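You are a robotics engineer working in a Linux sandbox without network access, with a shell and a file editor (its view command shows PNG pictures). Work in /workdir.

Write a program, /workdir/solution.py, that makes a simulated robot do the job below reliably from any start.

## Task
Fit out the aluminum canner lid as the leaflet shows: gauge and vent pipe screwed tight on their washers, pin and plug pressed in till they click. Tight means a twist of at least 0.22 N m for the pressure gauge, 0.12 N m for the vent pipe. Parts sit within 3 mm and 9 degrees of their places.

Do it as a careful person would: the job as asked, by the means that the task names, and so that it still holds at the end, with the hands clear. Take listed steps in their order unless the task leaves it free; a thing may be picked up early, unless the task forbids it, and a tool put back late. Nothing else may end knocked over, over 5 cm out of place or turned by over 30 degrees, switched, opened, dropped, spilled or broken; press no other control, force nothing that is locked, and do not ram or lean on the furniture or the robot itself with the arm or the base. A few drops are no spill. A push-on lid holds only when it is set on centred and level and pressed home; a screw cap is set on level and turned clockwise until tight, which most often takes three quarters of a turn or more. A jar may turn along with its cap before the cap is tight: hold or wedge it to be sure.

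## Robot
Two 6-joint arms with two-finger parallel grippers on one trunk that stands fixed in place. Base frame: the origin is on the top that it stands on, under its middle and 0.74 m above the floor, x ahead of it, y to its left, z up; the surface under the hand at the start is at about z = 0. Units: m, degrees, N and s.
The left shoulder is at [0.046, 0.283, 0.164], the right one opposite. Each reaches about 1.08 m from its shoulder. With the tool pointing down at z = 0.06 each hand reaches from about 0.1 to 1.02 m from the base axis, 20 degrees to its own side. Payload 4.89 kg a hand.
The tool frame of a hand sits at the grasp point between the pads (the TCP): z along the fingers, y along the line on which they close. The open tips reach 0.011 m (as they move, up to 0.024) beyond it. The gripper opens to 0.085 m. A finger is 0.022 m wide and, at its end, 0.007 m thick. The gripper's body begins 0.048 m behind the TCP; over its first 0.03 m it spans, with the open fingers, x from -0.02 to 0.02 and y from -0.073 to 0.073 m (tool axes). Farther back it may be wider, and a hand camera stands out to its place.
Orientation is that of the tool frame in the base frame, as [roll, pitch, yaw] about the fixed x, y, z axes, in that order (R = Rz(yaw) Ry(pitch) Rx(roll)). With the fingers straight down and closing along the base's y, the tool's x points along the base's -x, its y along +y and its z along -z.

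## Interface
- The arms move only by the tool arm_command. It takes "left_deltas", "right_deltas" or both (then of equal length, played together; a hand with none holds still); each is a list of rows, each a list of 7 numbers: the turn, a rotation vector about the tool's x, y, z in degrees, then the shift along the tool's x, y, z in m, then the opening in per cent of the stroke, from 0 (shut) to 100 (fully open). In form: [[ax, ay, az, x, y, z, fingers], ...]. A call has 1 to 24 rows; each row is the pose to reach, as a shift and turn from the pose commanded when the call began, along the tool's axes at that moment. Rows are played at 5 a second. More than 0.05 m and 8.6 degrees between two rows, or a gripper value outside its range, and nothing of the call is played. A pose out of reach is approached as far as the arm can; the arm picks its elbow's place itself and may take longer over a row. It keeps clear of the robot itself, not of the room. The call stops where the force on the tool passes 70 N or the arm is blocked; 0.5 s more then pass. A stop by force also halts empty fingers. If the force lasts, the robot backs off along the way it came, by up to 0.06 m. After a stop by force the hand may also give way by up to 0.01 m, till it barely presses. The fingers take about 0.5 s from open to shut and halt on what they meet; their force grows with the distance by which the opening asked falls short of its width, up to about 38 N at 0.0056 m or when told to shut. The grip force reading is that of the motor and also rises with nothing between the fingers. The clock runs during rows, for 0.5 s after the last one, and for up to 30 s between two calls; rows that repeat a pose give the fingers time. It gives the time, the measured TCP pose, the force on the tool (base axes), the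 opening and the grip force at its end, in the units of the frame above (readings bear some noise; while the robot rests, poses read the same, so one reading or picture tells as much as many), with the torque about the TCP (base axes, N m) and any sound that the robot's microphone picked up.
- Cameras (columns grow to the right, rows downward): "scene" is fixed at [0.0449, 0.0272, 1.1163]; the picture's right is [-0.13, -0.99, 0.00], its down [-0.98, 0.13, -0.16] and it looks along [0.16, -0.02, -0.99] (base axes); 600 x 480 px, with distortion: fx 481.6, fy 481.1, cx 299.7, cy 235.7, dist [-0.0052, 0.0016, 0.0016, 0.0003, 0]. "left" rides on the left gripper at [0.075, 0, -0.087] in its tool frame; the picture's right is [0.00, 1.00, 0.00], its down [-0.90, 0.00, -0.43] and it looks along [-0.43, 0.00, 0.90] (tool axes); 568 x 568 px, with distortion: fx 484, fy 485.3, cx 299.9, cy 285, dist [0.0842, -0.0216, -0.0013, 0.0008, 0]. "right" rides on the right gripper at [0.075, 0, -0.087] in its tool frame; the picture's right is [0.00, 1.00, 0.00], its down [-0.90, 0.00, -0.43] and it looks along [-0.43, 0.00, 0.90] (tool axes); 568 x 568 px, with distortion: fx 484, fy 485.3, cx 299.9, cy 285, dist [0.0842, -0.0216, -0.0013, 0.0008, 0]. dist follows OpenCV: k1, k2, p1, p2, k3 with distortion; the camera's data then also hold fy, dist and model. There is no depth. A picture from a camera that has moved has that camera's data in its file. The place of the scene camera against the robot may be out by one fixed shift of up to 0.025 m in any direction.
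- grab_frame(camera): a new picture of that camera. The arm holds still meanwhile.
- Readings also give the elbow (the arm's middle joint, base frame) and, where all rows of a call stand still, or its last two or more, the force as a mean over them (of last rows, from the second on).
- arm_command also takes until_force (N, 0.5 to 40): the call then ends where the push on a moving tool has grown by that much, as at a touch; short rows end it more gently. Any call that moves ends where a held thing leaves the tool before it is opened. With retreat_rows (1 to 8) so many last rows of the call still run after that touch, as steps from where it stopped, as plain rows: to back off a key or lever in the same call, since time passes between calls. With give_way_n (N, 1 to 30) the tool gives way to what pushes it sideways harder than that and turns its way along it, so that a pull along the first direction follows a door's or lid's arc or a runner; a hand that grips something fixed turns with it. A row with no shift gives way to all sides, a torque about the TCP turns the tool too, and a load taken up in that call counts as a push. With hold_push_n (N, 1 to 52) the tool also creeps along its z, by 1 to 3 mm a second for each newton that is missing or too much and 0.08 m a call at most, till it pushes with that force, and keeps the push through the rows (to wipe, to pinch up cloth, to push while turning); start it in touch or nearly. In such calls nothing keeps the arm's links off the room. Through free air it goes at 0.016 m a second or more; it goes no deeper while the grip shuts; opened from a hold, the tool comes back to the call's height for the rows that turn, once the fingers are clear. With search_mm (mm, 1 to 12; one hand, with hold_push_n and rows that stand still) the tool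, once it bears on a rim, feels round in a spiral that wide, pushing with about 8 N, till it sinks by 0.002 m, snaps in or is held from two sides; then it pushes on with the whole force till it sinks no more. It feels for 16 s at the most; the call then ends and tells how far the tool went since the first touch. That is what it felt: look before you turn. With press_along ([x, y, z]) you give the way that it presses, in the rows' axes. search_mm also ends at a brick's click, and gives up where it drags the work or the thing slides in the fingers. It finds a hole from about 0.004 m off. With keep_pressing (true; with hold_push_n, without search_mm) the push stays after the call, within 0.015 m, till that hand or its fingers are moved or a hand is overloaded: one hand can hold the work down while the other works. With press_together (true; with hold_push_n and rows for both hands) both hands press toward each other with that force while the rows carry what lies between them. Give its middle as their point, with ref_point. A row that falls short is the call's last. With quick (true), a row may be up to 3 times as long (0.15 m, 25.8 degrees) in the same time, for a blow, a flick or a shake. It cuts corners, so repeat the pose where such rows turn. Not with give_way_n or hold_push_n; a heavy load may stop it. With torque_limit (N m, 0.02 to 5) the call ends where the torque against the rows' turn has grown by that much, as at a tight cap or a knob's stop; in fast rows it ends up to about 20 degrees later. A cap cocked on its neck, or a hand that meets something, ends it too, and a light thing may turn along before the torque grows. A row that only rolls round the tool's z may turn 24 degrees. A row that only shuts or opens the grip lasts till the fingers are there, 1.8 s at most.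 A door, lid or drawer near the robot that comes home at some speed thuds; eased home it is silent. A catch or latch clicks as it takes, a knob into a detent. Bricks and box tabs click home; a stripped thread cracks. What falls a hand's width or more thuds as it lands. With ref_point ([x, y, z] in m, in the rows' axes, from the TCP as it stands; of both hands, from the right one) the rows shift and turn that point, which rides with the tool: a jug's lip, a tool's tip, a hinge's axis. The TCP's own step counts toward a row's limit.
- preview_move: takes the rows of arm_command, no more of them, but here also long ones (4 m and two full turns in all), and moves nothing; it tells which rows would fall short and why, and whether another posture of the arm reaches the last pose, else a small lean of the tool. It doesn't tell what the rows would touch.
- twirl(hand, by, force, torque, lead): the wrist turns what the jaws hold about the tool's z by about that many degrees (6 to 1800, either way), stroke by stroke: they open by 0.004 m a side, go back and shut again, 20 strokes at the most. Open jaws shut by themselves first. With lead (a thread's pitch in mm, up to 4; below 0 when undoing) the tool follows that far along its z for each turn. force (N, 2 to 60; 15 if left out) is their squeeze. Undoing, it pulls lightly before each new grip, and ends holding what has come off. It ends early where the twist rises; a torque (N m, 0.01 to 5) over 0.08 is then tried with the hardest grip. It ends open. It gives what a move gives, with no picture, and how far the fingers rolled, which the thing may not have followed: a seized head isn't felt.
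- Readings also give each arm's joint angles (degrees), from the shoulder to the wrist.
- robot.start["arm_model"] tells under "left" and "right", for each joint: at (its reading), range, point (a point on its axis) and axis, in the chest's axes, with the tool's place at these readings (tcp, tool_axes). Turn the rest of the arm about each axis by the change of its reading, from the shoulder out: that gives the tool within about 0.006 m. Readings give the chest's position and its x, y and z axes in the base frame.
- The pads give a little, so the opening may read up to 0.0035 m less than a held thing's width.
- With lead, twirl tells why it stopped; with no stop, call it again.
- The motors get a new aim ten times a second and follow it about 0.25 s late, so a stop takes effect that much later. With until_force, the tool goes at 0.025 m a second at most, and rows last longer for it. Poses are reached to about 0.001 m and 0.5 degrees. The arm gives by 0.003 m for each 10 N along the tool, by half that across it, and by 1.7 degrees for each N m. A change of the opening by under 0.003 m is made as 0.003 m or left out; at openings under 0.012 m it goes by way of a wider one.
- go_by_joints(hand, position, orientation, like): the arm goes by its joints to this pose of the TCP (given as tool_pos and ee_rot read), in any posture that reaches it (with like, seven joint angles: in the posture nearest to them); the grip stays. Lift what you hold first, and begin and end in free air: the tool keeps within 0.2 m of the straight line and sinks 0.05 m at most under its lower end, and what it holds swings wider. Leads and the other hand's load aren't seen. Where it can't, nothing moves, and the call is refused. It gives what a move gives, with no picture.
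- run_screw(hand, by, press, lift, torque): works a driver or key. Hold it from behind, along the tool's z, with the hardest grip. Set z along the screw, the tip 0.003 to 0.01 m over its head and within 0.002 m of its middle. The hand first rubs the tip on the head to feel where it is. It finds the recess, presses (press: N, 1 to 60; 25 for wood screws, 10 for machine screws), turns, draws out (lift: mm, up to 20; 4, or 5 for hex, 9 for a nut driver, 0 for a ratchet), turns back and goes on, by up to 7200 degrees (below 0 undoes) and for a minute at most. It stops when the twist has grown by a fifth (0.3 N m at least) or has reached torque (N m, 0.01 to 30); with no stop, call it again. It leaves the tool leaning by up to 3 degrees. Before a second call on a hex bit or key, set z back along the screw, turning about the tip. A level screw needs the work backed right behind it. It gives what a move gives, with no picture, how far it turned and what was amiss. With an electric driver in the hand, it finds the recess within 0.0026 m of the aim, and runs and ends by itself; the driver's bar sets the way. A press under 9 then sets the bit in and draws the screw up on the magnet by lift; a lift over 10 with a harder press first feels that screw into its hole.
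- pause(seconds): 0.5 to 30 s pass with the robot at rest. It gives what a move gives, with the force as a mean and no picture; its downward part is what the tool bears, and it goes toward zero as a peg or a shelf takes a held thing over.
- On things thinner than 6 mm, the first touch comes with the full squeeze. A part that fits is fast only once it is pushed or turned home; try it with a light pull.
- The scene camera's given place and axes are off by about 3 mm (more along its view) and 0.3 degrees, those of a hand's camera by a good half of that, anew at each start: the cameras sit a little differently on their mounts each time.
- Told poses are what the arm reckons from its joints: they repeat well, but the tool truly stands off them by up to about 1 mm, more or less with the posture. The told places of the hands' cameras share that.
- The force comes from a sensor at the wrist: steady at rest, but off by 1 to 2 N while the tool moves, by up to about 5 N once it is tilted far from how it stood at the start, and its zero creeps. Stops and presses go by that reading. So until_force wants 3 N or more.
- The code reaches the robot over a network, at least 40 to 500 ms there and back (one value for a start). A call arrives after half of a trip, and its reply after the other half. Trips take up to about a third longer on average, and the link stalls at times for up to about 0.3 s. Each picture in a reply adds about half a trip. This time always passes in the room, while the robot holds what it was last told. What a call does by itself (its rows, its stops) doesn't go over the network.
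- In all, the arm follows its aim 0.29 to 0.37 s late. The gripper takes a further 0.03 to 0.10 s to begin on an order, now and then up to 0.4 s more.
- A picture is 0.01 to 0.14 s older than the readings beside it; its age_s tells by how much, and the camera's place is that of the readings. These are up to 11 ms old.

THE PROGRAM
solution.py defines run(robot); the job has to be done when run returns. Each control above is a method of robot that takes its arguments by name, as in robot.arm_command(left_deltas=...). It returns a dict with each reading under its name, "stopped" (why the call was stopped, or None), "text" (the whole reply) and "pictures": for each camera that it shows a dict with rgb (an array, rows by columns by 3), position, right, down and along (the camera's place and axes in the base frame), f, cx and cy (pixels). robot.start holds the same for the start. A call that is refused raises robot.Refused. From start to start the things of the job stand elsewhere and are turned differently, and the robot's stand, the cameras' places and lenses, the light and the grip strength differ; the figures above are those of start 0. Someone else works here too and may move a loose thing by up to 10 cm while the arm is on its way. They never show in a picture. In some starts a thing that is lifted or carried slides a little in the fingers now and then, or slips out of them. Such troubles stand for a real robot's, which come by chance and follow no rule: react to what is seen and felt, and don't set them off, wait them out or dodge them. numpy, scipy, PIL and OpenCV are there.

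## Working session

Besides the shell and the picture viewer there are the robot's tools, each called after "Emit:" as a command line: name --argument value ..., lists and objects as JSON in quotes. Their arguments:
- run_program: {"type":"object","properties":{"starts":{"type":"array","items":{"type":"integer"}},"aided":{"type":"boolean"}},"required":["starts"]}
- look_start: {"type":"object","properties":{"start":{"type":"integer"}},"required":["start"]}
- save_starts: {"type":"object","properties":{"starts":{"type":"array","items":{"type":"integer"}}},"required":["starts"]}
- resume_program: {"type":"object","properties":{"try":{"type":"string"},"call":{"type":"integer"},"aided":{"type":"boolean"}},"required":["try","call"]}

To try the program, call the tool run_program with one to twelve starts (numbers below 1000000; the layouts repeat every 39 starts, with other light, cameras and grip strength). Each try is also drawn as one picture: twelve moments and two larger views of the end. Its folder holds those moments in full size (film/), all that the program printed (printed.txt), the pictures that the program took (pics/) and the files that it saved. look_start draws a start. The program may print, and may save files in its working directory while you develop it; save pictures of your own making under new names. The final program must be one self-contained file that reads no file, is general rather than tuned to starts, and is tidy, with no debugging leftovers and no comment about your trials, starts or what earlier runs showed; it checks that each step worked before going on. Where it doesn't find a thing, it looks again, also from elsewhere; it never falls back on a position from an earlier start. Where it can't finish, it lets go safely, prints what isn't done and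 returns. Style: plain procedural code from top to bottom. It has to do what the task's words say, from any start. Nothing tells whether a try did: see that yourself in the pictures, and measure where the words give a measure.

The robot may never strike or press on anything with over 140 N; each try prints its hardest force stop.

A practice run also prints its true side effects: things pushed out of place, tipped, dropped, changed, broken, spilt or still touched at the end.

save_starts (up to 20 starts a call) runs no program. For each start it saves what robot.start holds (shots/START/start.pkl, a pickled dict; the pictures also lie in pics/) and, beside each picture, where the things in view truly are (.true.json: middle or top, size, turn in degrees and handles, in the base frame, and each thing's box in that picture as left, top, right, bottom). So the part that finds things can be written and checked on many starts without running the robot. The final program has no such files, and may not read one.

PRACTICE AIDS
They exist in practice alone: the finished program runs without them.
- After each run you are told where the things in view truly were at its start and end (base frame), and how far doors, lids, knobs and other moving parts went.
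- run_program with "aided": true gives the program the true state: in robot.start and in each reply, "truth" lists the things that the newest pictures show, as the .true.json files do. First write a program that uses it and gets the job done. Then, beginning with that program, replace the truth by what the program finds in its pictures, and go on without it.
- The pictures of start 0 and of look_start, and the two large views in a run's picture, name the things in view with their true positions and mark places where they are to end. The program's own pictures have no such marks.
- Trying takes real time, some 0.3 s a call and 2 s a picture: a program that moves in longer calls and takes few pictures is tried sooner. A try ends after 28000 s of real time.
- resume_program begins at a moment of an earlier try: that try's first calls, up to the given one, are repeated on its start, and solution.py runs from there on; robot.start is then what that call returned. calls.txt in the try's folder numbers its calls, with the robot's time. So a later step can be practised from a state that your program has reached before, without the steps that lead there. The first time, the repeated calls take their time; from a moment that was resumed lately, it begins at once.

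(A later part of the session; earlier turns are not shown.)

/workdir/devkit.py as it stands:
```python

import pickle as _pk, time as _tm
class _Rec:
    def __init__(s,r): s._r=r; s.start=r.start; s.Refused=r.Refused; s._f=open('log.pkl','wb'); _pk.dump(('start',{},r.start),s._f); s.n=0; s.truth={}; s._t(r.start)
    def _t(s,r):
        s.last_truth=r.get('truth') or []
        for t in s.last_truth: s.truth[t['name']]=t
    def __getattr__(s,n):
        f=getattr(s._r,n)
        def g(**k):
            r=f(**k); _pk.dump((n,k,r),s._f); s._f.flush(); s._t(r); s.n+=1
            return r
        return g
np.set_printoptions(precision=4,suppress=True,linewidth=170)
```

```bash
cd /workdir && ls && wc -l src/*.py && cat mk.sh x0.py && cat src/m_run.py
```

```text
chk.py
crop.py
data.py
devkit.py
e1.py
e2.py
e3.py
e4.py
e4b.py
e5.py
e6.py
last.sh
lg.py
lib0.py
logs.py
mini.py
mk.sh
mock.py
mont.py
off.py
old
pic.py
pics
runs
sec.sh
shots
solution.py
src
st1.py
start0
stops.py
t1.py
t10.py
t11.py
t12.py
t13.py
t14.py
t15.py
t2.py
t20.py
t3.py
t4.py
t5.py
t6.py
t7.py
t8.py
t9.py
tab.py
tab.txt
v
x0.py
x1.py
x2.py
   72 src/a_head.py
   65 src/b_kin.py
  100 src/c_clear.py
  167 src/d_move.py
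   61 src/e_see.py
   88 src/f_lid.py
  220 src/g_fit.py
  154 src/h_world.py
  187 src/i_look.py
  153 src/j_hands.py
  215 src/k_take.py
  178 src/l_seat.py
   88 src/m_run.py
 1748 total
#!/bin/bash
# mk.sh script [rundir call]
cd /workdir; cat src/*.py devkit.py x0.py > solution.py
if [ -n "$2" ]; then echo "STATE='$(base64 -w0 $2/state_$3.pkl)'; N0=$3" >> solution.py; fi
cat $1 >> solution.py
def TR(n): return cell['robot'].truth[n]
_DBG=open('dbg.txt','w')
def _f(x):
    if isinstance(x,np.ndarray): return '['+' '.join(f'{v:.1f}' for v in x.ravel())+']'
    return str(x)
def print(*a):
    _DBG.write(' '.join(_f(x) for x in a)+'\n'); _DBG.flush()
def rep(h,tag=''):
    n=cell['now']; print(tag,'|#%d'%cell['robot'].n,'p',np.array(n[h+'_tool_pos'])*1e3,'F',np.array(n[h+'_ft_force']),'Tz',n[h+'_ft_torque'][2],'w',round(n[h+'_grip_width']*1e3,1),(n['stopped'] or '').split(':')[-1][:45],{k:v for k,v in n.items() if k not in('stopped','text','time','truth','pictures','chest position','chest axes') and not k.startswith(('left_','right_','stopped')) and 'joints allow' not in k and k!='stops so far'} or '')
def tr(*names):
    for t in cell['robot'].last_truth:
        if t['name'] in names: print('     TRUE',t['name'],np.array(t['centre'])*1e3,'yaw',t['yaw'],'tilt',t['tilt'],np.array(t['foot_top_z'])*1e3)
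def site(n,z): return place(cell['lid'],[LID_HOLES[n][0]*MM,LID_HOLES[n][1]*MM,z])
def dbg(view,kind,pose,size=240):
    c=place(pose,middle_of(kind)); half=max(0.03,1.6*span_of(kind)); pitch=half/(size//2)
    im=overhead(view,view['rgb'],c,half,pitch)[...,::-1].clip(0,255).astype(np.uint8).copy()
    for (m,a,b),col in zip(regions(window(view,kind,c,half,pitch),kind,pose,len(im)),[(0,255,0),(255,0,255)]):
        im[(a>0)&(cv2.erode(a,np.ones((3,3)))==0)&((np.indices(a.shape).sum(0)//3)%2==0)]=col
    cv2.imwrite(f"d{cell['robot'].n:03d}_{kind.split()[0]}.png",im)
import time as _time
DEV_MOST=3
def dev_start(robot):
    global _T0
    _T0=_time.time(); np.set_printoptions(precision=1); return _Rec(robot)
def dev_state():
    if 'STATE' in globals():
        import base64; cell.update(_pk.loads(base64.b64decode(STATE))); cell['n0']=N0; snap('left')
def dev_step(name):
    h=cell.get('holder') or 'right'; play(h,[cell['aim'][h]])
    n=cell['robot'].n+cell.get('n0',0)
    _pk.dump({k:v for k,v in cell.items() if k not in('robot','now','last view')},open(f"state_{n}.pkl",'wb'))
    print('=====',name,'#',n,'t',round(cell['now']['time']),'wall',round(_time.time()-_T0),'cpu',round(_time.process_time()))
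NM={'pin':'lock pin','plug':'safety plug','vent':'vent pipe','gauge':'pressure gauge','regulator':'weight regulator','ring 1':'weight ring','ring 2':'weight ring','red washer':'red washer','blue washer':'blue washer'}

def near_truth(n,p):
    c=[t for t in cell['robot'].last_truth if t['name']==NM[n]]
    return min(c,key=lambda t:norm(np.array(t['centre'])-p)) if c else None
def terr(n,pose,tag=''):
    t=near_truth(n,middle(n,pose))
    if t: print('    ',tag,'true-belief',(np.array(t['centre'])-middle(n,pose))*1e3,'tilt',t['tilt'],round(angle_between(pose[1][:,2],UP)),'yaw',t['yaw'],round(heading(pose[1][:,0])))
def trh(tag=''):
    n=cell['held']; tool=pose_of(cell['holder']); pose=compose(tool,cell['in hand'])
    t=near_truth(n,middle(n,pose))
    if t: print('     inhand',tag,'(tool)',(np.array(t['centre'])-middle(n,pose))@tool[1]*1e3,'tilt',t['tilt'],round(angle_between(pose[1][:,2],UP)),'z',np.array(t['foot_top_z'])*1e3)


# ---------------------------------------------------------------- the job

MOST_SETBACKS = 6


def begin(robot):
    cell.update({"robot": robot, "now": robot.start, "lid": None, "things": {}, "fitted": {}, "holes": [], "false": [],
                 "held": None, "holder": None, "clicked": False, "ready": False})
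    for key, value in (("opening", STROKE), ("mount", (CAMERA_PLACE, CAMERA_AXES)), ("blocked", [])):
        cell[key] = {hand: copy.copy(value) for hand in HANDS}
    cell["aim"] = {hand: pose_of(hand) for hand in HANDS}
    read_arms(robot.start)


def get_ready():
    """Raises the hands, looks round, measures both hand cameras against the lid and notes where everything is."""
    for hand in HANDS if cell["lid"] is None else ():
        position, axes = pose_of(hand)
        glide(hand, (np.r_[position[0] - 0.03, position[1], max(position[2] + 0.03, 0.36)], axes), 0.04)
    views = survey_views(SURVEYS[0])
    cell["tint"] = {hand: table_tint([view for view in views if view["hand"] == hand] or views) for hand in HANDS}
    note_furniture(views)
    if cell["lid"] is None or "leaflet" not in cell["things"]:
        views += survey_views(SURVEYS[1])
        note_furniture(views)
    if cell["lid"] is None:
        raise Setback("the lid is not to be seen")
    for hand in HANDS[::-1]:
        calibrate(hand)
    take_stock(views)
    cell["ready"] = True
    print({k:np.round(middle(k)*1e3).astype(int).tolist() for k in cell['things']}) #D


def free_hands():
    """After a setback, a part that is still held is put aside."""
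    if still_held():
        put_aside()
    cell["held"], cell["clicked"] = None, False


def check_lid():
    """A last look at the fitted lid; a regulator that is gone is to be fitted again, with its rings."""
    views = []
    for _ in range(3):
        views.append(look_at(middle("regulator"), views, 0.25, without=["regulator", "ring 1", "ring 2", "vent"]))
        offset = offset_seen(views[-1], "regulator")
        if offset is not None and norm(offset) < 0.006:
            return
        find_lid()
    for name in PARTS[-3:]:
        del cell["fitted"][name]
    raise Setback("the regulator is not on the vent pipe")


def to_do():
    return [name for name in PARTS if name not in cell["fitted"]]


def run(robot):
    robot=dev_start(robot) #D
    begin(robot)
    dev_state() #D
    setbacks = dict.fromkeys(PARTS, 0)
    while to_do() and setbacks[to_do()[0]] < MOST_SETBACKS:
        name = to_do()[0]
        dev_step(name) #D
        try:
            free_hands()
            if not cell["ready"]:
                get_ready()
                dev_step(name) #D
            fit(name)
            if not to_do():
                check_lid()
        except Setback as trouble:
            print(f"Setback with the {name}: {trouble}.")
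            setbacks[name] += MOST_SETBACKS if isinstance(trouble, Impasse) else 1
            if setbacks[name]>=DEV_MOST: setbacks[name]=99 #D
    dev_step('end') #D
    for step in (free_hands, *(functools.partial(park, hand) for hand in HANDS)):
        try:
            step()
        except Setback as trouble:
            print(f"Setback in clearing the hands: {trouble}.")
    print(f"Not done: {', '.join(to_do())}." if to_do() else "The lid is fitted out.")
```

```bash
cd /workdir && cat src/k_take.py
```

```text
# ---------------------------------------------------------------- taking and putting down

SQUEEZE = 0.009


def still_held():
    return cell["held"] is not None and abs(width_of(cell["holder"]) - cell["grip width"]) < 0.003


def check_grip():
    if cell["held"] and not still_held():
        raise Setback(f"the {cell['held']} has slipped out of the fingers")


def approach(hand, goal, step=0.002):
    """Moves toward a tool pose till the tool bears on something; how far it then is from that pose.

    A touch that is felt in motion counts only if a small further push meets resistance, too.
    """
    free, way = force_on(hand), goal[0] - cell["aim"][hand][0]
    way = way / norm(way)
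    for _ in range(8):
        if not glide(hand, goal, step, until_force=3.5)["stopped"]:
            break
        touch = pose_of(hand)[0], goal[1]
        play(hand, [shifted(touch, 1.5 * MM * way)] * 2)
        push = force_on(hand) - free
        print('     touch',round((goal[0]-touch[0])@way*1e3,1),'push',push,'moved',round((pose_of(hand)[0]-touch[0])@way*1e3,1)) #D
        if push @ way < -2 and (pose_of(hand)[0] - touch[0]) @ way < 1.2 * MM:
            play(hand, [touch] * 2)
            return float((goal[0] - touch[0]) @ way)
    return float((goal[0] - pose_of(hand)[0]) @ way)


def pick(name, grasp):
    """Takes a part, after a last look at it from just above."""
    hand, hold, width = grasp["hand"], grasp["hold"], grasp["width"]
    kind, pose = kind_of(name), cell["things"][name]
    cell["opening"][hand] = grasp["opening"]
    travel(hand, backed(compose(pose, hold), HOVER))
    score, seen = refine([snap(hand)], kind, pose, level_motions(kind, pose), ignore=unseen_on(support(pose[0])))
    print('  pick', name, hand, round(score,2), (middle(name, seen) - middle(name))*1e3, 'lean', round(angle_between(compose(pose, hold)[1][:,2],-UP)), 'open', round(grasp['opening'],3), 'worth', round(grasp['worth'],2)); terr(name,seen) #D
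    if score < 0.4 or norm(middle(name, seen) - middle(name)) > 0.005:
        raise Setback(f"the {name} is no longer where it was")
    cell["things"][name], tool = seen, compose(seen, hold)
    settle(hand, backed(tool, 0.03))
    if "washer" in kind:
        glide(hand, backed(tool, 0.004))
        there = approach(hand, backed(tool, -0.004), 0.001) < 0.007
    else:
        there = approach(hand, tool, 0.005) < 0.002
    rep(hand,f'  at {(pose_of(hand)[0]-tool[0])*1e3}') #D
    reached = grip(hand, width - SQUEEZE) if there else 0
    for _ in range(3 if kind == "vent" and width > 0.01 else 0):
        if reached > width + 0.6 * MM:
            grip(hand, grasp["opening"])
            tool = rolled(tool, 20)
            glide(hand, tool)
            reached = grip(hand, width - SQUEEZE)
    rep(hand, '  gripped') #D
    if not width - 0.004 < reached < width + 0.003:
        grip(hand, grasp["opening"])
        settle(hand, backed(tool, HOVER), 0.01)
        raise Setback(f"the fingers missed the {name}")
    cell.update({"held": name, "holder": hand, "in hand": invert(grasp["later"]), "grip width": reached})
    cell["taken as"] = compose(tool, cell["in hand"])[1]
    trh('gripped') #D
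    for _ in range(3):
        if not glide(hand, shifted(tool, HOVER * UP), 0.01)["stopped"]:
            break
    trh('lifted') #D
    check_grip()


def let_go(hand):
    """Opens the fingers and draws the hand back."""
    if cell["held"]:
        cell["things"][cell["held"]] = compose(pose_of(hand), cell["in hand"])
    grip(hand, max(width_of(hand), cell["grip width"] + 0.011))
    cell["held"] = None
    learn_aim(hand)
    settle(hand, backed(cell["aim"][hand], HOVER), 0.01)


def push_down(hand, free, most):
    """Pushes straight down, harder with each step, till a click is heard or the push has grown to most."""
    for _ in range(25):
        if cell["clicked"] or force_on(hand)[2] - free > most:
            break
        play(hand, [shifted(cell["aim"][hand], -1.5 * MM * UP)] * 2)
        rep(hand,'    press') #D


def level_axes(tool):
    """Two level directions: in the plane of a tool's pads, and across it."""
    yaw = heading(tool[1][:, 1])
    return direction(yaw - 90), direction(yaw)


def insert(tool, depth, slack, push=0):
    """Lowers the held part into or over what takes it, till it is within slack of a tool pose that lies this deep.

    Where it lands on the rim, it is tried a little aside, mostly in the plane of the pads, where it may have slid.
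    Returns the upward force that the tool read in free air.
    """
    hand, (along, across) = cell["holder"], level_axes(tool)
    travel(hand, shifted(tool, (depth + 0.02) * UP))
    for a, b in ((0, 0), (2, 0), (-2, 0), (0, 1.5), (0, -1.5), (4, 0), (-4, 0), (6, 0), (-6, 0)):
        trial = shifted(tool, (a * along + b * across) * MM)
        settle(hand, shifted(trial, (depth + 0.007) * UP))
        check_grip()
        free = force_on(hand)[2]
        approach(hand, shifted(trial, -0.004 * UP))
        if push:
            push_down(hand, free, push)
        rep(hand,f'  insert {a} {b} short {(pose_of(hand)[0][2] - tool[0][2])*1e3:.1f}'); trh() #D
        check_grip()
        if cell["clicked"] or pose_of(hand)[0][2] - tool[0][2] < slack:
            return free
        glide(hand, shifted(trial, (depth + 0.009) * UP))
    raise Setback(f"the {cell['held']} does not go in")


def peek(tool, target):
    """A picture from near a tool pose that shows the target past the fingers and what they hold."""
    hand, load = cell["holder"], solids_of(kind_of(cell["held"]), cell["in hand"])
    ring, (along, across) = target + 0.011 * np.array([direction(angle) for angle in range(0, 360, 60)]), level_axes(tool)
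    shifts = [up * UP + a * along + b * across for up in (0.03, 0.05, 0.08, 0.11)
              for a in (0, -0.02, 0.02, -0.04, 0.04, -0.07, 0.07) for b in (0, -0.04, 0.04, -0.07, 0.07)]
    for shift in sorted(shifts, key=norm):
        trial = {**cell["last view"], "hand": hand, "tool": shifted(tool, shift), "width": width_of(hand)}
        blinds = [(compose(trial["tool"], pose), half) for pose, half in load]
        blinds += solids_of("gauge", cell["things"]["gauge"]) if "gauge" in cell["fitted"] else []
        if (np.abs(project(trial, ring) - 284).max() < 250 and shown_in(trial, ring).all()
                and in_line_of_sight(camera_of(trial)[0], ring, blinds).all()
                and clearance(hand, inverse(hand, *trial["tool"]), width_of(hand), known_solids(), load_balls(hand))[0] > 0.008):
            print('  peek', shift*1e3) #D
            travel(hand, trial["tool"])
            check_grip()
            view = snap(hand)
            trh('peek') #D
            return view
    raise Setback("there is no way to see where the part goes")


def hole_near(view, point, reach):
    """The middle of the hole that a view shows within reach of a point, or None."""
    spots = [spot for spot, size in dark_spots(view, point, reach + 0.017) if size > 0.007 and norm(spot - point) < reach]
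    return spots[0] if spots else None


def stand_in_block(goal):
    """Stands the held part in a block's hole."""
    name, hand, hold = cell["held"], cell["holder"], invert(cell["in hand"])
    hole = hole_near(peek(compose(goal, hold), goal[0]), goal[0], 0.012)
    if hole is None:
        cell["holes"] = []
        raise Setback("the block's hole is not where it was")
    print('  hole',(hole-goal[0])*1e3) #D
    block = min((other for other, _, _ in cell["holes"]), key=lambda other: norm(middle(other) - hole))
    cell["things"][block] = shifted(cell["things"][block], hole - goal[0])
    insert(compose((hole, goal[1]), hold), 0.011, 0.0065)
    let_go(hand)
    cell["things"][name] = hole, goal[1]


def lay_down(goal):
    """Puts the held part on the table."""
    name, hand = cell["held"], cell["holder"]
    tool = compose(goal, invert(cell["in hand"]))
    travel(hand, shifted(tool, 0.03 * UP))
    check_grip()
    glide(hand, shifted(tool, 0.015 * UP))
    approach(hand, shifted(tool, -0.003 * UP))
    let_go(hand)
    cell["things"][name] = goal


def put_aside():
    """Puts the held part on an open spot, the same way up as it was taken."""
    name, hand, hold = cell["held"], cell["holder"], invert(cell["in hand"])
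    settings = []
    for spot in free_spots(name):
        position = spot - (points_of(kind_of(name)) @ cell["taken as"][2]).min() * UP
        goals = [(position, turn("z", yaw) @ cell["taken as"]) for yaw in YAWS]
        settings.append(best_setting(name, hand, hold, width_of(hand), goals))
    lay_down(max(settings, key=lambda entry: entry[0])[1])


def fetch(name):
    """Ends with a part held so that it can be seated; on the way it may be turned and put down again."""
    threaded = name in SCREWING_GRIPS
    for _ in range(5):
        if threaded and not cell["holes"]:
            look_round()
        locate(name)
        pose = cell["things"][name]
        if threaded and pose[1][2, 2] > 0.98:
            pose = cell["things"][name] = face_forward(pose) if name == "gauge" else pose
            plan = plan_transfer(name, pose, seat_goals(name), screwing=True)
            if plan:
                return pick(name, plan[0])
        goals = socket_goals(name) if threaded else seat_goals(name)
        direct = plan_transfer(name, pose, goals)
        grasp, goal = direct or plan_staging(name, goals)
        pick(name, grasp)
        if not direct:
            lay_down(goal)
        elif threaded:
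            stand_in_block(goal)
        else:
            return
    raise Setback(f"the {name} will not stand upright")
```

```bash
cd /workdir && cat src/l_seat.py
```

```text
# ---------------------------------------------------------------- seating the parts

# For each part: its hole, the part that it goes on, and in mm the height of its seat, how deep it goes
# from a first touch, and how far above the seat it may stop and still count as gone in.
SEATS = {"plug": ("plug", None, 30, 9, 7.5), "pin": ("pin", None, 30.5, 13, 10.5),
         "blue washer": ("vent", None, 30, 2, 0), "red washer": ("gauge", None, 30, 2, 0),
         "vent": ("vent", "blue washer", 33, 11, 6.5), "gauge": ("gauge", "red washer", 33, 11, 6.5),
         "regulator": ("vent", "vent", 49, 22, 7), "ring 1": ("vent", "regulator", 53, 43, 7), "ring 2": ("vent", "regulator", 63, 33, 7)}
TWISTS = {"vent": 0.22, "gauge": 0.4}
THREAD_PITCH, FEWEST_DEGREES = 1.0, 540


def seat_of(name):
    """A part's pose on the lid, in the lid's axes."""
    hole, _, height = SEATS[name][:3]
    return np.array([*LID_HOLES[hole][:2], height]) * MM, np.eye(3)


def seat_goals(name):
    """The poses in which a part may be set on. The gauge takes three whole turns, so it starts as it is to end."""
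    position, axes = compose(cell["lid"], seat_of(name))
    return [(position, axes @ turn("z", yaw)) for yaw in ([0] if name == "gauge" else YAWS)]


def find_lid():
    """Measures anew where the lid is, from one side after the other."""
    views, hands = [], [cell["holder"]] if cell["held"] else HANDS
    for distance in (0.38, 0.45, 0.42, 0.5):
        views.append(look_at(cell["lid"][0] + LID_TOP * UP, views[-1:], distance, hands))
        pose, marks = see_lid(views[-1], cell["lid"][0], 0.22)
        print('  find_lid',list(marks),pose and (pose[0]-cell['lid'][0])*1e3) #D
        if pose:
            return set_lid(pose)
    raise Setback("the lid is not to be found")


def offset_seen(view, name):
    """How far off its known place a view shows a fitted part, or None."""
    score, seen = see_seated([view], name, cell["things"][name])
    print('  seen',name,round(score,2),(seen[0] - cell["things"][name][0])*1e3); dbg(view,'seated '+name,seen) #D
    return seen[0] - cell["things"][name][0] if score > 0.35 else None


def aim_at_seat(name):
    """The tool pose that seats the held part, after a last look at the seat."""
    hand, hold, (_, under, _, depth, _) = cell["holder"], invert(cell["in hand"]), SEATS[name]
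    for _ in range(3):
        ease, goal = best_setting(name, hand, hold, width_of(hand), seat_goals(name))
        if ease == -np.inf:
            raise Setback(f"the {name} cannot be set in place with this grip")
        mark = np.r_[goal[0][:2], {"vent": 0.04, "regulator": 0.09}.get(under, 0.0295)]
        view = peek(shifted(compose(goal, hold), max(depth - 11, 0) * MM * UP), mark)
        if under in ("vent", "regulator"):
            offset = offset_seen(view, under)
        else:
            hole = hole_near(view, mark, 0.004)
            offset = None if hole is None or under and offset_seen(view, under) is None else hole - mark
        print('  offset',offset if offset is None else offset*1e3) #D
        # A ring darkens the view of the regulator's knob, which then only tells that it is there.
        if offset is not None and under == "regulator" and norm(offset) < 0.006:
            return compose(goal, hold)
        if offset is not None and norm(offset) < 0.003:
            set_lid(shifted(cell["lid"], offset))
            return compose(shifted(goal, offset), hold)
        find_lid()
    if under and under != "vent":
        del cell["fitted"][under]
    raise Setback(f"the seat of the {name} is not to be seen")


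def press_in(name, tool, depth, slack):
    """Presses the pin or the plug in till it clicks: as it is held, and then, if need be, with the shut finger tips."""
    hand = cell["holder"]
    push_down(hand, insert(tool, depth, slack, push=12), 45)
    glide(hand, (pose_of(hand)[0], tool[1]))
    let_go(hand)
    if not cell["clicked"]:
        top = place(cell["things"][name], points_of(name)[:, 2].max() * UP)
        tools = [(np.r_[seat_goals(name)[0][0][:2], top[2] + tip_reach(0) + 0.012], tool_axes(yaw)) for yaw in YAWS]
        tool = tools[ease_of(hand, tools, 0, support(top)).argmax()]
        cell["opening"][hand] = 0
        travel(hand, tool)
        free = force_on(hand)[2]
        approach(hand, shifted(tool, -0.022 * UP))
        push_down(hand, free, 58)
        settle(hand, shifted(tool, 0.03 * UP), 0.01)
    if not cell["clicked"]:
        raise Setback(f"the {name} does not click")


def lay_washer(name, tool):
    """Lets a washer go just above its recess, with the tips clear of the rim, and looks that it lies in it."""
    hand = cell["holder"]
    travel(hand, shifted(tool, 0.025 * UP))
    settle(hand, shifted(tool, 0.012 * UP))
    glide(hand, shifted(tool, 0.0038 * UP), 0.002)
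    rep(hand,'  over'); trh() #D
    let_go(hand)
    cell["things"][name] = compose(cell["lid"], seat_of(name))
    offset = offset_seen(snap(hand), name)
    if offset is None or norm(offset) > 0.002:
        raise Setback(f"the {name} does not lie in its recess")


def twist_on(hand):
    return float(cell["now"][hand + "_ft_torque"][2])


def twirl_vent(hand):
    """Turns the vent pipe with the robot's own strokes; whether it got tight, and after how many degrees."""
    turned = 0
    for _ in range(3):
        reply = call("twirl", hand=hand, by=750, lead=THREAD_PITCH, force=20, torque=TWISTS["vent"])
        cell["aim"][hand], cell["opening"][hand] = pose_of(hand), width_of(hand)
        turned += reply.get("fingers rolled", 0)
        rep(hand,'  twirl'); tr('vent pipe') #D
        if "torque asked for" in (reply["stopped"] or ""):
            return True, turned
    return False, turned


def turn_gauge(hand):
    """Like twirl_vent, but by half turns, since the dial needs a wider opening between strokes than twirl makes."""
    free, turned = twist_on(hand), 0
    for _ in range(12):
        start, roll = cell["aim"][hand], -joints_of(hand)[5] * mirror(hand)[1]
        if roll > 60:
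            grip(hand, 0.072)
            play(hand, [rolled(start, -angle) for angle in (*range(18, 181, 18), 180)])
            grip(hand, cell["grip width"] - SQUEEZE)
            check_grip()
            start, roll = cell["aim"][hand], roll - 180
        angles = np.linspace(0, 150 - roll, int((150 - roll) / 7.6) + 2)[1:]
        reply = play(hand, [rolled(start, angle) for angle in angles], torque_limit=0.12)
        turned += -joints_of(hand)[5] * mirror(hand)[1] - roll
        rep(hand,f'  stroke {turned:.0f}') #D
        for _ in range(10 if reply["stopped"] else 0):
            play(hand, [rolled(cell["aim"][hand], 2)] * 2)
            print('    tighten',round(twist_on(hand)-free,2)) #D
            if twist_on(hand) - free > TWISTS["gauge"]:
                return True, turned
    return False, turned


def screw_in(name):
    """Screws the held part tight. One that has not caught its thread is lifted out again."""
    hand, turned = cell["holder"], 0
    for _ in range(2):
        tight, degrees = (twirl_vent if name == "vent" else turn_gauge)(hand)
        turned += degrees
        if tight and turned > FEWEST_DEGREES:
            return let_go(hand)
        grip(hand, cell["grip width"] - SQUEEZE)
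        if approach(hand, shifted(cell["aim"][hand], 0.016 * UP)) < 0.003:
            raise Setback(f"the {name} has not caught its thread")
    let_go(hand)
    raise Impasse(f"the {name} is stuck in its thread")


def fit(name):
    """Brings one part to its place."""
    fetch(name)
    tool, (depth, slack) = aim_at_seat(name), np.array(SEATS[name][3:]) * MM
    if name in ("plug", "pin"):
        press_in(name, tool, depth, slack)
    elif "washer" in name:
        lay_washer(name, tool)
    elif name in SCREWING_GRIPS:
        insert(tool, depth, slack)
        screw_in(name)
    else:
        insert(tool, depth, slack)
        let_go(cell["holder"])
    cell["fitted"][name] = seat_of(name)
    set_lid(cell["lid"])
    snap(cell['holder']); terr(name,cell['things'][name],'SEATED '+name) #D
```

```bash
cd /workdir && cat src/a_head.py src/b_kin.py src/c_clear.py src/d_move.py
```

```text
"""Fits out the canner lid in the leaflet's order: plug and pin, washers, vent pipe, gauge, regulator, rings.

Lengths are in metres and angles in degrees. A pose is a pair of a position and a rotation matrix.
"""
import copy
import functools
import itertools

import cv2
import numpy as np
from scipy.optimize import least_squares, minimize
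from scipy.spatial.transform import Rotation

MM = 0.001
HANDS = ("left", "right")
UP = np.array([0.0, 0.0, 1.0])
cell = {}


# ---------------------------------------------------------------- geometry

def turn(axis, angle):
    """The rotation by an angle about the axis 'x', 'y' or 'z'."""
    return Rotation.from_euler(axis, angle, degrees=True).as_matrix()


def tool_axes(yaw, lean=0.0):
    """Fingers down, the hand camera facing the heading yaw; a positive lean tips the fingers that way."""
    return turn("z", yaw) @ turn("y", 180 - lean)


def heading(vector):
    return float(np.degrees(np.arctan2(vector[1], vector[0])))


def direction(yaw):
    return np.array([np.cos(np.radians(yaw)), np.sin(np.radians(yaw)), 0.0])


def wrap(angle, period=360.0):
    return (angle + period / 2) % period - period / 2


def angle_between(a, b):
    return float(np.degrees(np.arccos(np.clip(a @ b / norm(a) / norm(b), -1, 1))))


def swing_between(a, b):
    """The angle by which two poses are turned against each other."""
    return float(np.degrees(Rotation.from_matrix(a[1].T @ b[1]).magnitude()))


def norm(vector):
    return float(np.linalg.norm(vector))


def compose(outer, inner):
    return outer[0] + outer[1] @ inner[0], outer[1] @ inner[1]


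def invert(pose):
    return -pose[1].T @ pose[0], pose[1].T


def shifted(pose, shift):
    return pose[0] + shift, pose[1]


def place(pose, points):
    """Points given in a pose's own axes, in the outer frame."""
    return np.asarray(points) @ pose[1].T + pose[0]


# ---------------------------------------------------------------- the arms

UPPER_ARM, FOREARM, ARM_OFFSET, WRIST, HAND_LENGTH = 0.425, 0.392, 0.134, 0.100, 0.242
CAMERA_PLACE = np.array([0.075, 0.0, -0.0875])
CAMERA_AXES = np.array([[0.0, -0.9027, -0.4303], [1.0, 0.0, 0.0], [0.0, -0.4303, 0.9027]])
STROKE = 0.085


def read_arms(start):
    """Takes each arm's shoulder axis and joint ranges from the robot's own model."""
    cell["base"], cell["range"] = {}, {}
    for hand in HANDS:
        model = start["arm_model"][hand]
        cell["base"][hand] = np.array(start["chest position"]) + model["point"][0]
        cell["range"][hand] = np.delete(np.array(model["range"]), 2, axis=0)


def mirror(hand):
    """The right arm is the left one's mirror image."""
    return np.array([1.0, 1.0 if hand == "left" else -1.0, 1.0])


def forward(hand, joints):
    """For rows of six joint angles: the TCP, the tool's axes and the points that the links run through."""
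    q = np.radians(np.atleast_2d(joints)).T[..., None]
    ahead = np.cos(q[0]) * [1, 0, 0] - np.sin(q[0]) * [0, 1, 0]
    aside = np.cross(UP, ahead)
    pitch = q[1] + q[2] - q[3]
    elbow = UPPER_ARM * (np.sin(q[1]) * ahead + np.cos(q[1]) * UP)
    wrist = elbow + FOREARM * (np.sin(q[1] + q[2]) * ahead + np.cos(q[1] + q[2]) * UP)
    link = np.cos(pitch) * ahead - np.sin(pitch) * UP
    z = np.sin(q[4]) * np.cross(aside, link) - np.cos(q[4]) * aside
    x = -np.cos(q[5]) * link + np.sin(q[5]) * np.cross(z, link)
    knee = wrist - ARM_OFFSET * aside
    last = knee + WRIST * link
    points = [0 * ahead - 0.14 * UP, 0 * ahead, -0.145 * aside, elbow - 0.145 * aside, elbow, wrist, knee, last,
              last + 0.12 * z, last + HAND_LENGTH * z]
    flip = mirror(hand)
    points = np.stack(points, axis=1) * flip + cell["base"][hand]
    axes = np.stack([x, np.cross(z, x), z], axis=2) * flip[:, None] * flip
    return points[:, -1], axes, points[:, :-1]


def inverse(hand, positions, axes):
    """Joint angles with the elbow up for rows of poses; NaN where a pose is out of reach."""
    flip = mirror(hand)
    axes = np.reshape(axes, (-1, 3, 3)) * flip[:, None] * flip
    x, z = axes[:, :, 0], axes[:, :, 2]
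    last = (np.reshape(positions, (-1, 3)) - cell["base"][hand]) * flip - HAND_LENGTH * z
    with np.errstate(invalid="ignore"):
        pan = -np.arctan2(last[:, 1], last[:, 0]) - np.arcsin(ARM_OFFSET / np.hypot(last[:, 0], last[:, 1]))
        ahead = np.stack([np.cos(pan), -np.sin(pan), 0 * pan], axis=1)
        pitch = np.arctan2(-np.sum(z * ahead, axis=1), -z[:, 2])
        swing = np.arccos(-np.sum(z * np.cross(UP, ahead), axis=1))
        link = np.cos(pitch)[:, None] * ahead - np.sin(pitch)[:, None] * UP
        wrist = last - WRIST * link
        out, high = np.sum(wrist * ahead, axis=1), wrist[:, 2]
        bend = np.arccos((out ** 2 + high ** 2 - UPPER_ARM ** 2 - FOREARM ** 2) / (2 * UPPER_ARM * FOREARM))
    lift = np.arctan2(out, high) - np.arctan2(FOREARM * np.sin(bend), UPPER_ARM + FOREARM * np.cos(bend))
    roll = np.arctan2(np.sum(x * np.cross(z, link), axis=1), -np.sum(x * link, axis=1))
    joints = np.degrees(np.stack([pan, lift, bend, lift + bend - pitch, swing, roll], axis=1))
    joints[:, 0] = wrap(joints[:, 0])
    return joints


# ---------------------------------------------------------------- clearance

# For each link between two of forward()'s points: its radius and how many balls stand for it.
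LINKS = [(0.066, 3), (0.068, 4), (0.056, 9), (0.068, 4), (0.046, 9), (0.056, 4), (0.054, 3), (0.043, 4)]
ARM_GAP, SHOULDER_GAP = 0.026, 0.04


def tip_reach(width):
    """How far the finger tips reach beyond the TCP at an opening."""
    return np.sqrt(0.05715 ** 2 - (width / 2 - 0.0054) ** 2) - 0.0328


def hand_balls(width):
    """Balls (x, y, z, radius) that fill the gripper and its camera, in the tool's axes."""
    tip, half = tip_reach(width), width / 2
    balls = [(0, 0, -0.068, 0.022), (0, 0, -0.108, 0.039), (0.078, 0, -0.092, 0.025), (0.045, 0, -0.112, 0.018)]
    for side in (-1, 1):
        balls += [(x, side * (half + 0.0035), tip - back, 0.0035)
                  for x in (-0.0075, 0, 0.0075) for back in (0.0035, 0.011, 0.019, 0.027)]
        balls += [(x, side * (half + out), tip - back, radius)
                  for x in (-0.005, 0.005) for out, back, radius in ((0.009, 0.041, 0.010), (0.016, 0.056, 0.014))]
        balls += [(0, side * 0.028, -0.068, 0.021), (0, side * 0.052, -0.068, 0.021), (0, side * 0.042, -0.092, 0.022)]
    return np.array(balls)


def arm_balls(hand, joints, width, load=None):
    """Centres and radii of balls that fill an arm and its load, and the link that each belongs to."""
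    tcp, axes, points = forward(hand, joints)
    centres, radii, links = [], [], []
    for i, (radius, count) in enumerate(LINKS):
        share = np.linspace(0, 1, count)[None, :, None]
        centres.append(points[:, i:i + 1] * (1 - share) + points[:, i + 1:i + 2] * share)
        radii += [radius] * count
        links += [i] * count
    own = hand_balls(width) if load is None else np.vstack([hand_balls(width), load])
    centres.append(tcp[:, None] + np.einsum("nij,kj->nki", axes, own[:, :3]))
    return np.concatenate(centres, axis=1), np.r_[radii, own[:, 3]], np.r_[links, [len(LINKS)] * len(own)]


def box(pose, *size):
    return pose, np.array(size) / 2


def cylinder(pose, radius, height):
    return pose, np.array([radius, height / 2])


def distance_to(solid, points):
    """Signed distance from points to a box or a cylinder."""
    (centre, axes), half = solid
    local = (points - centre) @ axes
    if len(half) == 2:
        local = np.stack([np.hypot(local[..., 0], local[..., 1]), local[..., 2]], axis=-1)
    beyond = np.abs(local) - half
    return np.linalg.norm(np.maximum(beyond, 0), axis=-1) + np.minimum(beyond.max(axis=-1), 0)


def trunk_solids():
    """The robot's foot, its bracket and the mast that leans back from it."""
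    upright = np.eye(3)
    return [cylinder((np.array([0, 0, 0.045]), upright), 0.05, 0.09),
            box((np.array([-0.022, 0, 0.095]), upright), 0.19, 0.054, 0.02),
            cylinder((np.array([-0.109, 0, 0.59]), turn("y", -12.2)), 0.02, 1.0)]


def clearance(hand, joints, width, solids, load=None, as_it_stands=False):
    """For rows of joint angles: the gap between the arm and the solids, the robot itself and the table.

    The other arm counts as parked, unless it is to be taken as it stands.
    """
    joints = np.atleast_2d(joints)
    low, high = cell["range"][hand].T
    possible = np.all((joints > low + 1.5) & (joints < high - 1.5), axis=1)
    possible &= (np.abs(joints[:, 2] - 90) < 68) & (np.abs(joints[:, 4] - 90) < 72)
    for posture in cell["blocked"][hand] * (not as_it_stands):
        possible &= np.abs(joints - posture).max(axis=1) > 12
    gaps = np.full(len(joints), -1.0)
    if not possible.any():
        return gaps
    centres, radii, links = arm_balls(hand, joints[possible], width, load)
    bulky = (links > 1) & (radii > 0.015)
    gap = (centres[:, bulky, 2] - radii[bulky]).min(axis=1)
    moving, padded = links > 1, radii + 0.005 * (radii > 0.008)
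    for solid in solids + trunk_solids():
        gap = np.minimum(gap, (distance_to(solid, centres[:, moving]) - padded[moving]).min(axis=1))
    other = HANDS[hand == "left"]
    other_centres, other_radii, other_links = arm_balls(other, joints_of(other) if as_it_stands else PARKED, STROKE)
    big = other_radii > 0.012
    pairs = [(links > 1, other_centres[:, big], other_radii[big] + ARM_GAP),
             (links > 5, centres[:, links < 3], radii[links < 3] + SHOULDER_GAP),
             (links > 7, centres[:, links == 4], radii[links == 4])]
    for mine, theirs, their_radii in pairs:
        own = centres[:, mine]
        squared = (own ** 2).sum(2)[:, :, None] + (theirs ** 2).sum(2)[:, None] - 2 * own @ theirs.transpose(0, 2, 1)
        apart = np.sqrt(np.maximum(squared, 0)) - radii[mine][:, None] - their_radii
        gap = np.minimum(gap, apart.min(axis=(1, 2)))
    gaps[possible] = gap
    return gaps


# ---------------------------------------------------------------- moving

PARKED = np.array([-155.0, 0.0, 100.0, 100.0, 90.0, -60.0])
RAISED = np.array([0.0, -15.0, 95.0, 80.0, 90.0, 0.0])


class Setback(Exception):
    """A step did not go as meant; the caller looks again and retries."""


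class Impasse(Setback):
    """A setback that another try would only make worse."""


def joints_of(hand):
    return np.delete(np.array(cell["now"][hand + "_joint angles"], float), 2)


def width_of(hand):
    return float(cell["now"][hand + "_grip_width"])


def force_on(hand):
    return np.array(cell["now"][hand + "_ft_force"], float)


def pose_of(hand):
    axes = Rotation.from_euler("xyz", cell["now"][hand + "_ee_rot"], degrees=True).as_matrix()
    return np.array(cell["now"][hand + "_tool_pos"], float), axes


def call(control, **arguments):
    """Runs one of the robot's moving controls and keeps its readings."""
    try:
        cell["now"] = getattr(cell["robot"], control)(**arguments)
    except cell["robot"].Refused as refusal:
        raise Setback(f"{control} was refused: {refusal}") from None
    cell["clicked"] |= "snap" in (cell["now"].get("heard") or "")
    return cell["now"]


def play(hand, poses, **options):
    """Sends the TCP through poses, a row each; returns the last reply. Rows count from the pose last aimed at."""
    for first in range(0, len(poses), 24):
        rows, aim = [], invert(cell["aim"][hand])
        for pose in poses[first:first + 24]:
            shift, axes = compose(aim, pose)
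            row = np.r_[Rotation.from_matrix(axes).as_rotvec(degrees=True), shift, cell["opening"][hand] / STROKE * 100]
            rows.append(row.tolist())
        reply = call("arm_command", **{hand + "_deltas": rows}, **options)
        short = reply["stopped"] or "out of reach" in reply["text"]
        cell["aim"][hand] = pose_of(hand) if short else pose
        if short:
            break
    return reply


def between(start, end, shares):
    """Poses on the straight way from one pose to another."""
    swing = Rotation.from_matrix(start[1].T @ end[1]).as_rotvec()
    return [(start[0] + s * (end[0] - start[0]), start[1] @ Rotation.from_rotvec(s * swing).as_matrix()) for s in shares]


def glide(hand, pose, step=0.015, **options):
    """Moves the TCP in a straight line, by one step a row."""
    here = cell["aim"][hand]
    count = int(max(norm(pose[0] - here[0]) / step, swing_between(here, pose) / 6)) + 1
    return play(hand, between(here, pose, np.arange(1, count + 1) / count), **options)


def learn_aim(hand):
    """Corrects the pose that the robot is thought to aim at by where the tool stands in free air."""
    aim, here = cell["aim"][hand], pose_of(hand)
    far = norm(aim[0] - here[0]) > 1.5 * MM or swing_between(aim, here) > 0.7
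    cell["aim"][hand] = between(aim, here, [0.95 if far else 0.6])[0]


def settle(hand, pose, step=0.015):
    """Glides to a pose in free air."""
    glide(hand, pose, step)
    learn_aim(hand)


def grip(hand, opening):
    """Asks the fingers for an opening and returns the width that they reach."""
    cell["opening"][hand] = float(np.clip(opening, 0, STROKE))
    play(hand, [cell["aim"][hand]] * 2)
    return width_of(hand)


def route(hand, goal):
    """Joint angles to pass on a free way to the goal: as low as is safe, or else by way of other postures."""
    start, width, load = joints_of(hand), width_of(hand), load_balls(hand)
    solids, ends = known_solids(), forward(hand, [start, goal])
    clutter = box((np.array([0.4, 0, 0]), np.eye(3)), 1.4, 2.0, 2 * clutter_height())
    berth = [(pose, half + 0.04) for pose, half in leaflet_solids()]
    # Each set of solids is kept at a distance that grows, by its slope, from what the ends of the way allow.
    rules = [(things, clearance(hand, [start, goal], width, things, load, True), slope)
             for things, slope in ((berth, 0.3), ([clutter], 0.5), (solids, 0.1))]

    def free(a, b):
        joints = np.linspace(a, b, int(np.abs(a - b).max() / 2) + 4)
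        away = np.linalg.norm(forward(hand, joints)[0][:, None] - ends[0], axis=2)
        return all(np.all(clearance(hand, joints, width, things, load, True)
                          >= np.minimum(0.012, (gaps - 1.5 * MM + slope * away).min(axis=1))) for things, gaps, slope in rules)

    def lifted(end, height):
        position = np.r_[ends[0][end, :2], max(height, ends[0][end, 2])]
        return inverse(hand, position, ends[1][end])[0]

    if free(start, goal):
        return [goal]
    heights = (0.09, 0.12, 0.16, 0.21, 0.28, 0.36)
    outs, ins = ([q for q in (lifted(end, height) for height in heights) if np.isfinite(q).all()] for end in (0, 1))
    outs = [start] + [q for q in outs if np.abs(q - start).max() > 0.5 and free(start, q)]
    ins = [goal] + [q for q in ins if np.abs(q - goal).max() > 0.5 and free(q, goal)]
    for i, j in sorted(itertools.product(range(len(outs)), range(len(ins))), key=sum)[1:]:
        if free(outs[i], ins[j]):
            return [outs[i], ins[j], goal]
    chance = np.random.default_rng(0)
    for attempt in range(150):
        a, b = outs[-1 - attempt % 2 * chance.integers(len(outs))], ins[-1 - attempt % 2 * chance.integers(len(ins))]
        stops = [np.r_[q[0], RAISED[1:5], q[5]] + chance.normal(size=6) * [25, 15, 15, 20, 15, 50] * min(attempt / 30, 1)
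                 for q in (a, b)]
        if free(a, stops[0]) and free(stops[1], b) and free(*stops):
            return [a, *stops, b, goal]
    raise Setback(f"no free way for the {hand} arm")


def travel_to_joints(hand, goal):
    """Follows a free route in rows that start and end gently."""
    corners = [joints_of(hand)] + route(hand, goal)
    joints = np.vstack([np.linspace(a, b, 60) for a, b in zip(corners, corners[1:])])
    tcp, axes, _ = forward(hand, joints)
    swing = np.degrees(Rotation.from_matrix(axes[:-1].transpose(0, 2, 1) @ axes[1:]).magnitude())
    rows = np.max([np.linalg.norm(np.diff(tcp, axis=0), axis=1) / 0.04, swing / 7.5,
                   np.abs(np.diff(joints, axis=0)).max(axis=1) / 8], axis=0)
    if load_balls(hand) is not None:
        rows = rows * 1.4
    rows = np.r_[0, np.cumsum(rows + 1e-9)]
    marks = np.linspace(0, rows[-1], int(rows[-1]) + 2)
    marks = np.r_[marks[1] / 2, marks[1:-1], marks[-1] - marks[1] / 2, marks[-1], marks[-1]]
    tcp, axes, _ = forward(hand, np.stack([np.interp(marks, rows, column) for column in joints.T], axis=1))
    reply = play(hand, list(zip(tcp, axes)))
    learn_aim(hand)
    if "left the tool" in (reply["stopped"] or ""):
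        check_grip()
        return travel_to_joints(hand, goal)
    if reply["stopped"] or norm(pose_of(hand)[0] - tcp[-1]) > 0.012:
        cell["blocked"][hand].append(goal)
        raise Setback(f"the {hand} arm did not get there: {reply['stopped'] or 'it fell short'}")


def park(hand):
    if np.abs(joints_of(hand) - PARKED).max() > 5:
        travel_to_joints(hand, PARKED)


def travel(hand, pose):
    """Parks the other arm and brings this one to a pose."""
    park(HANDS[hand == "left"])
    goal = inverse(hand, *pose)[0]
    if not np.isfinite(goal).all():
        raise Setback(f"a pose is out of the {hand} arm's reach")
    travel_to_joints(hand, goal)
```

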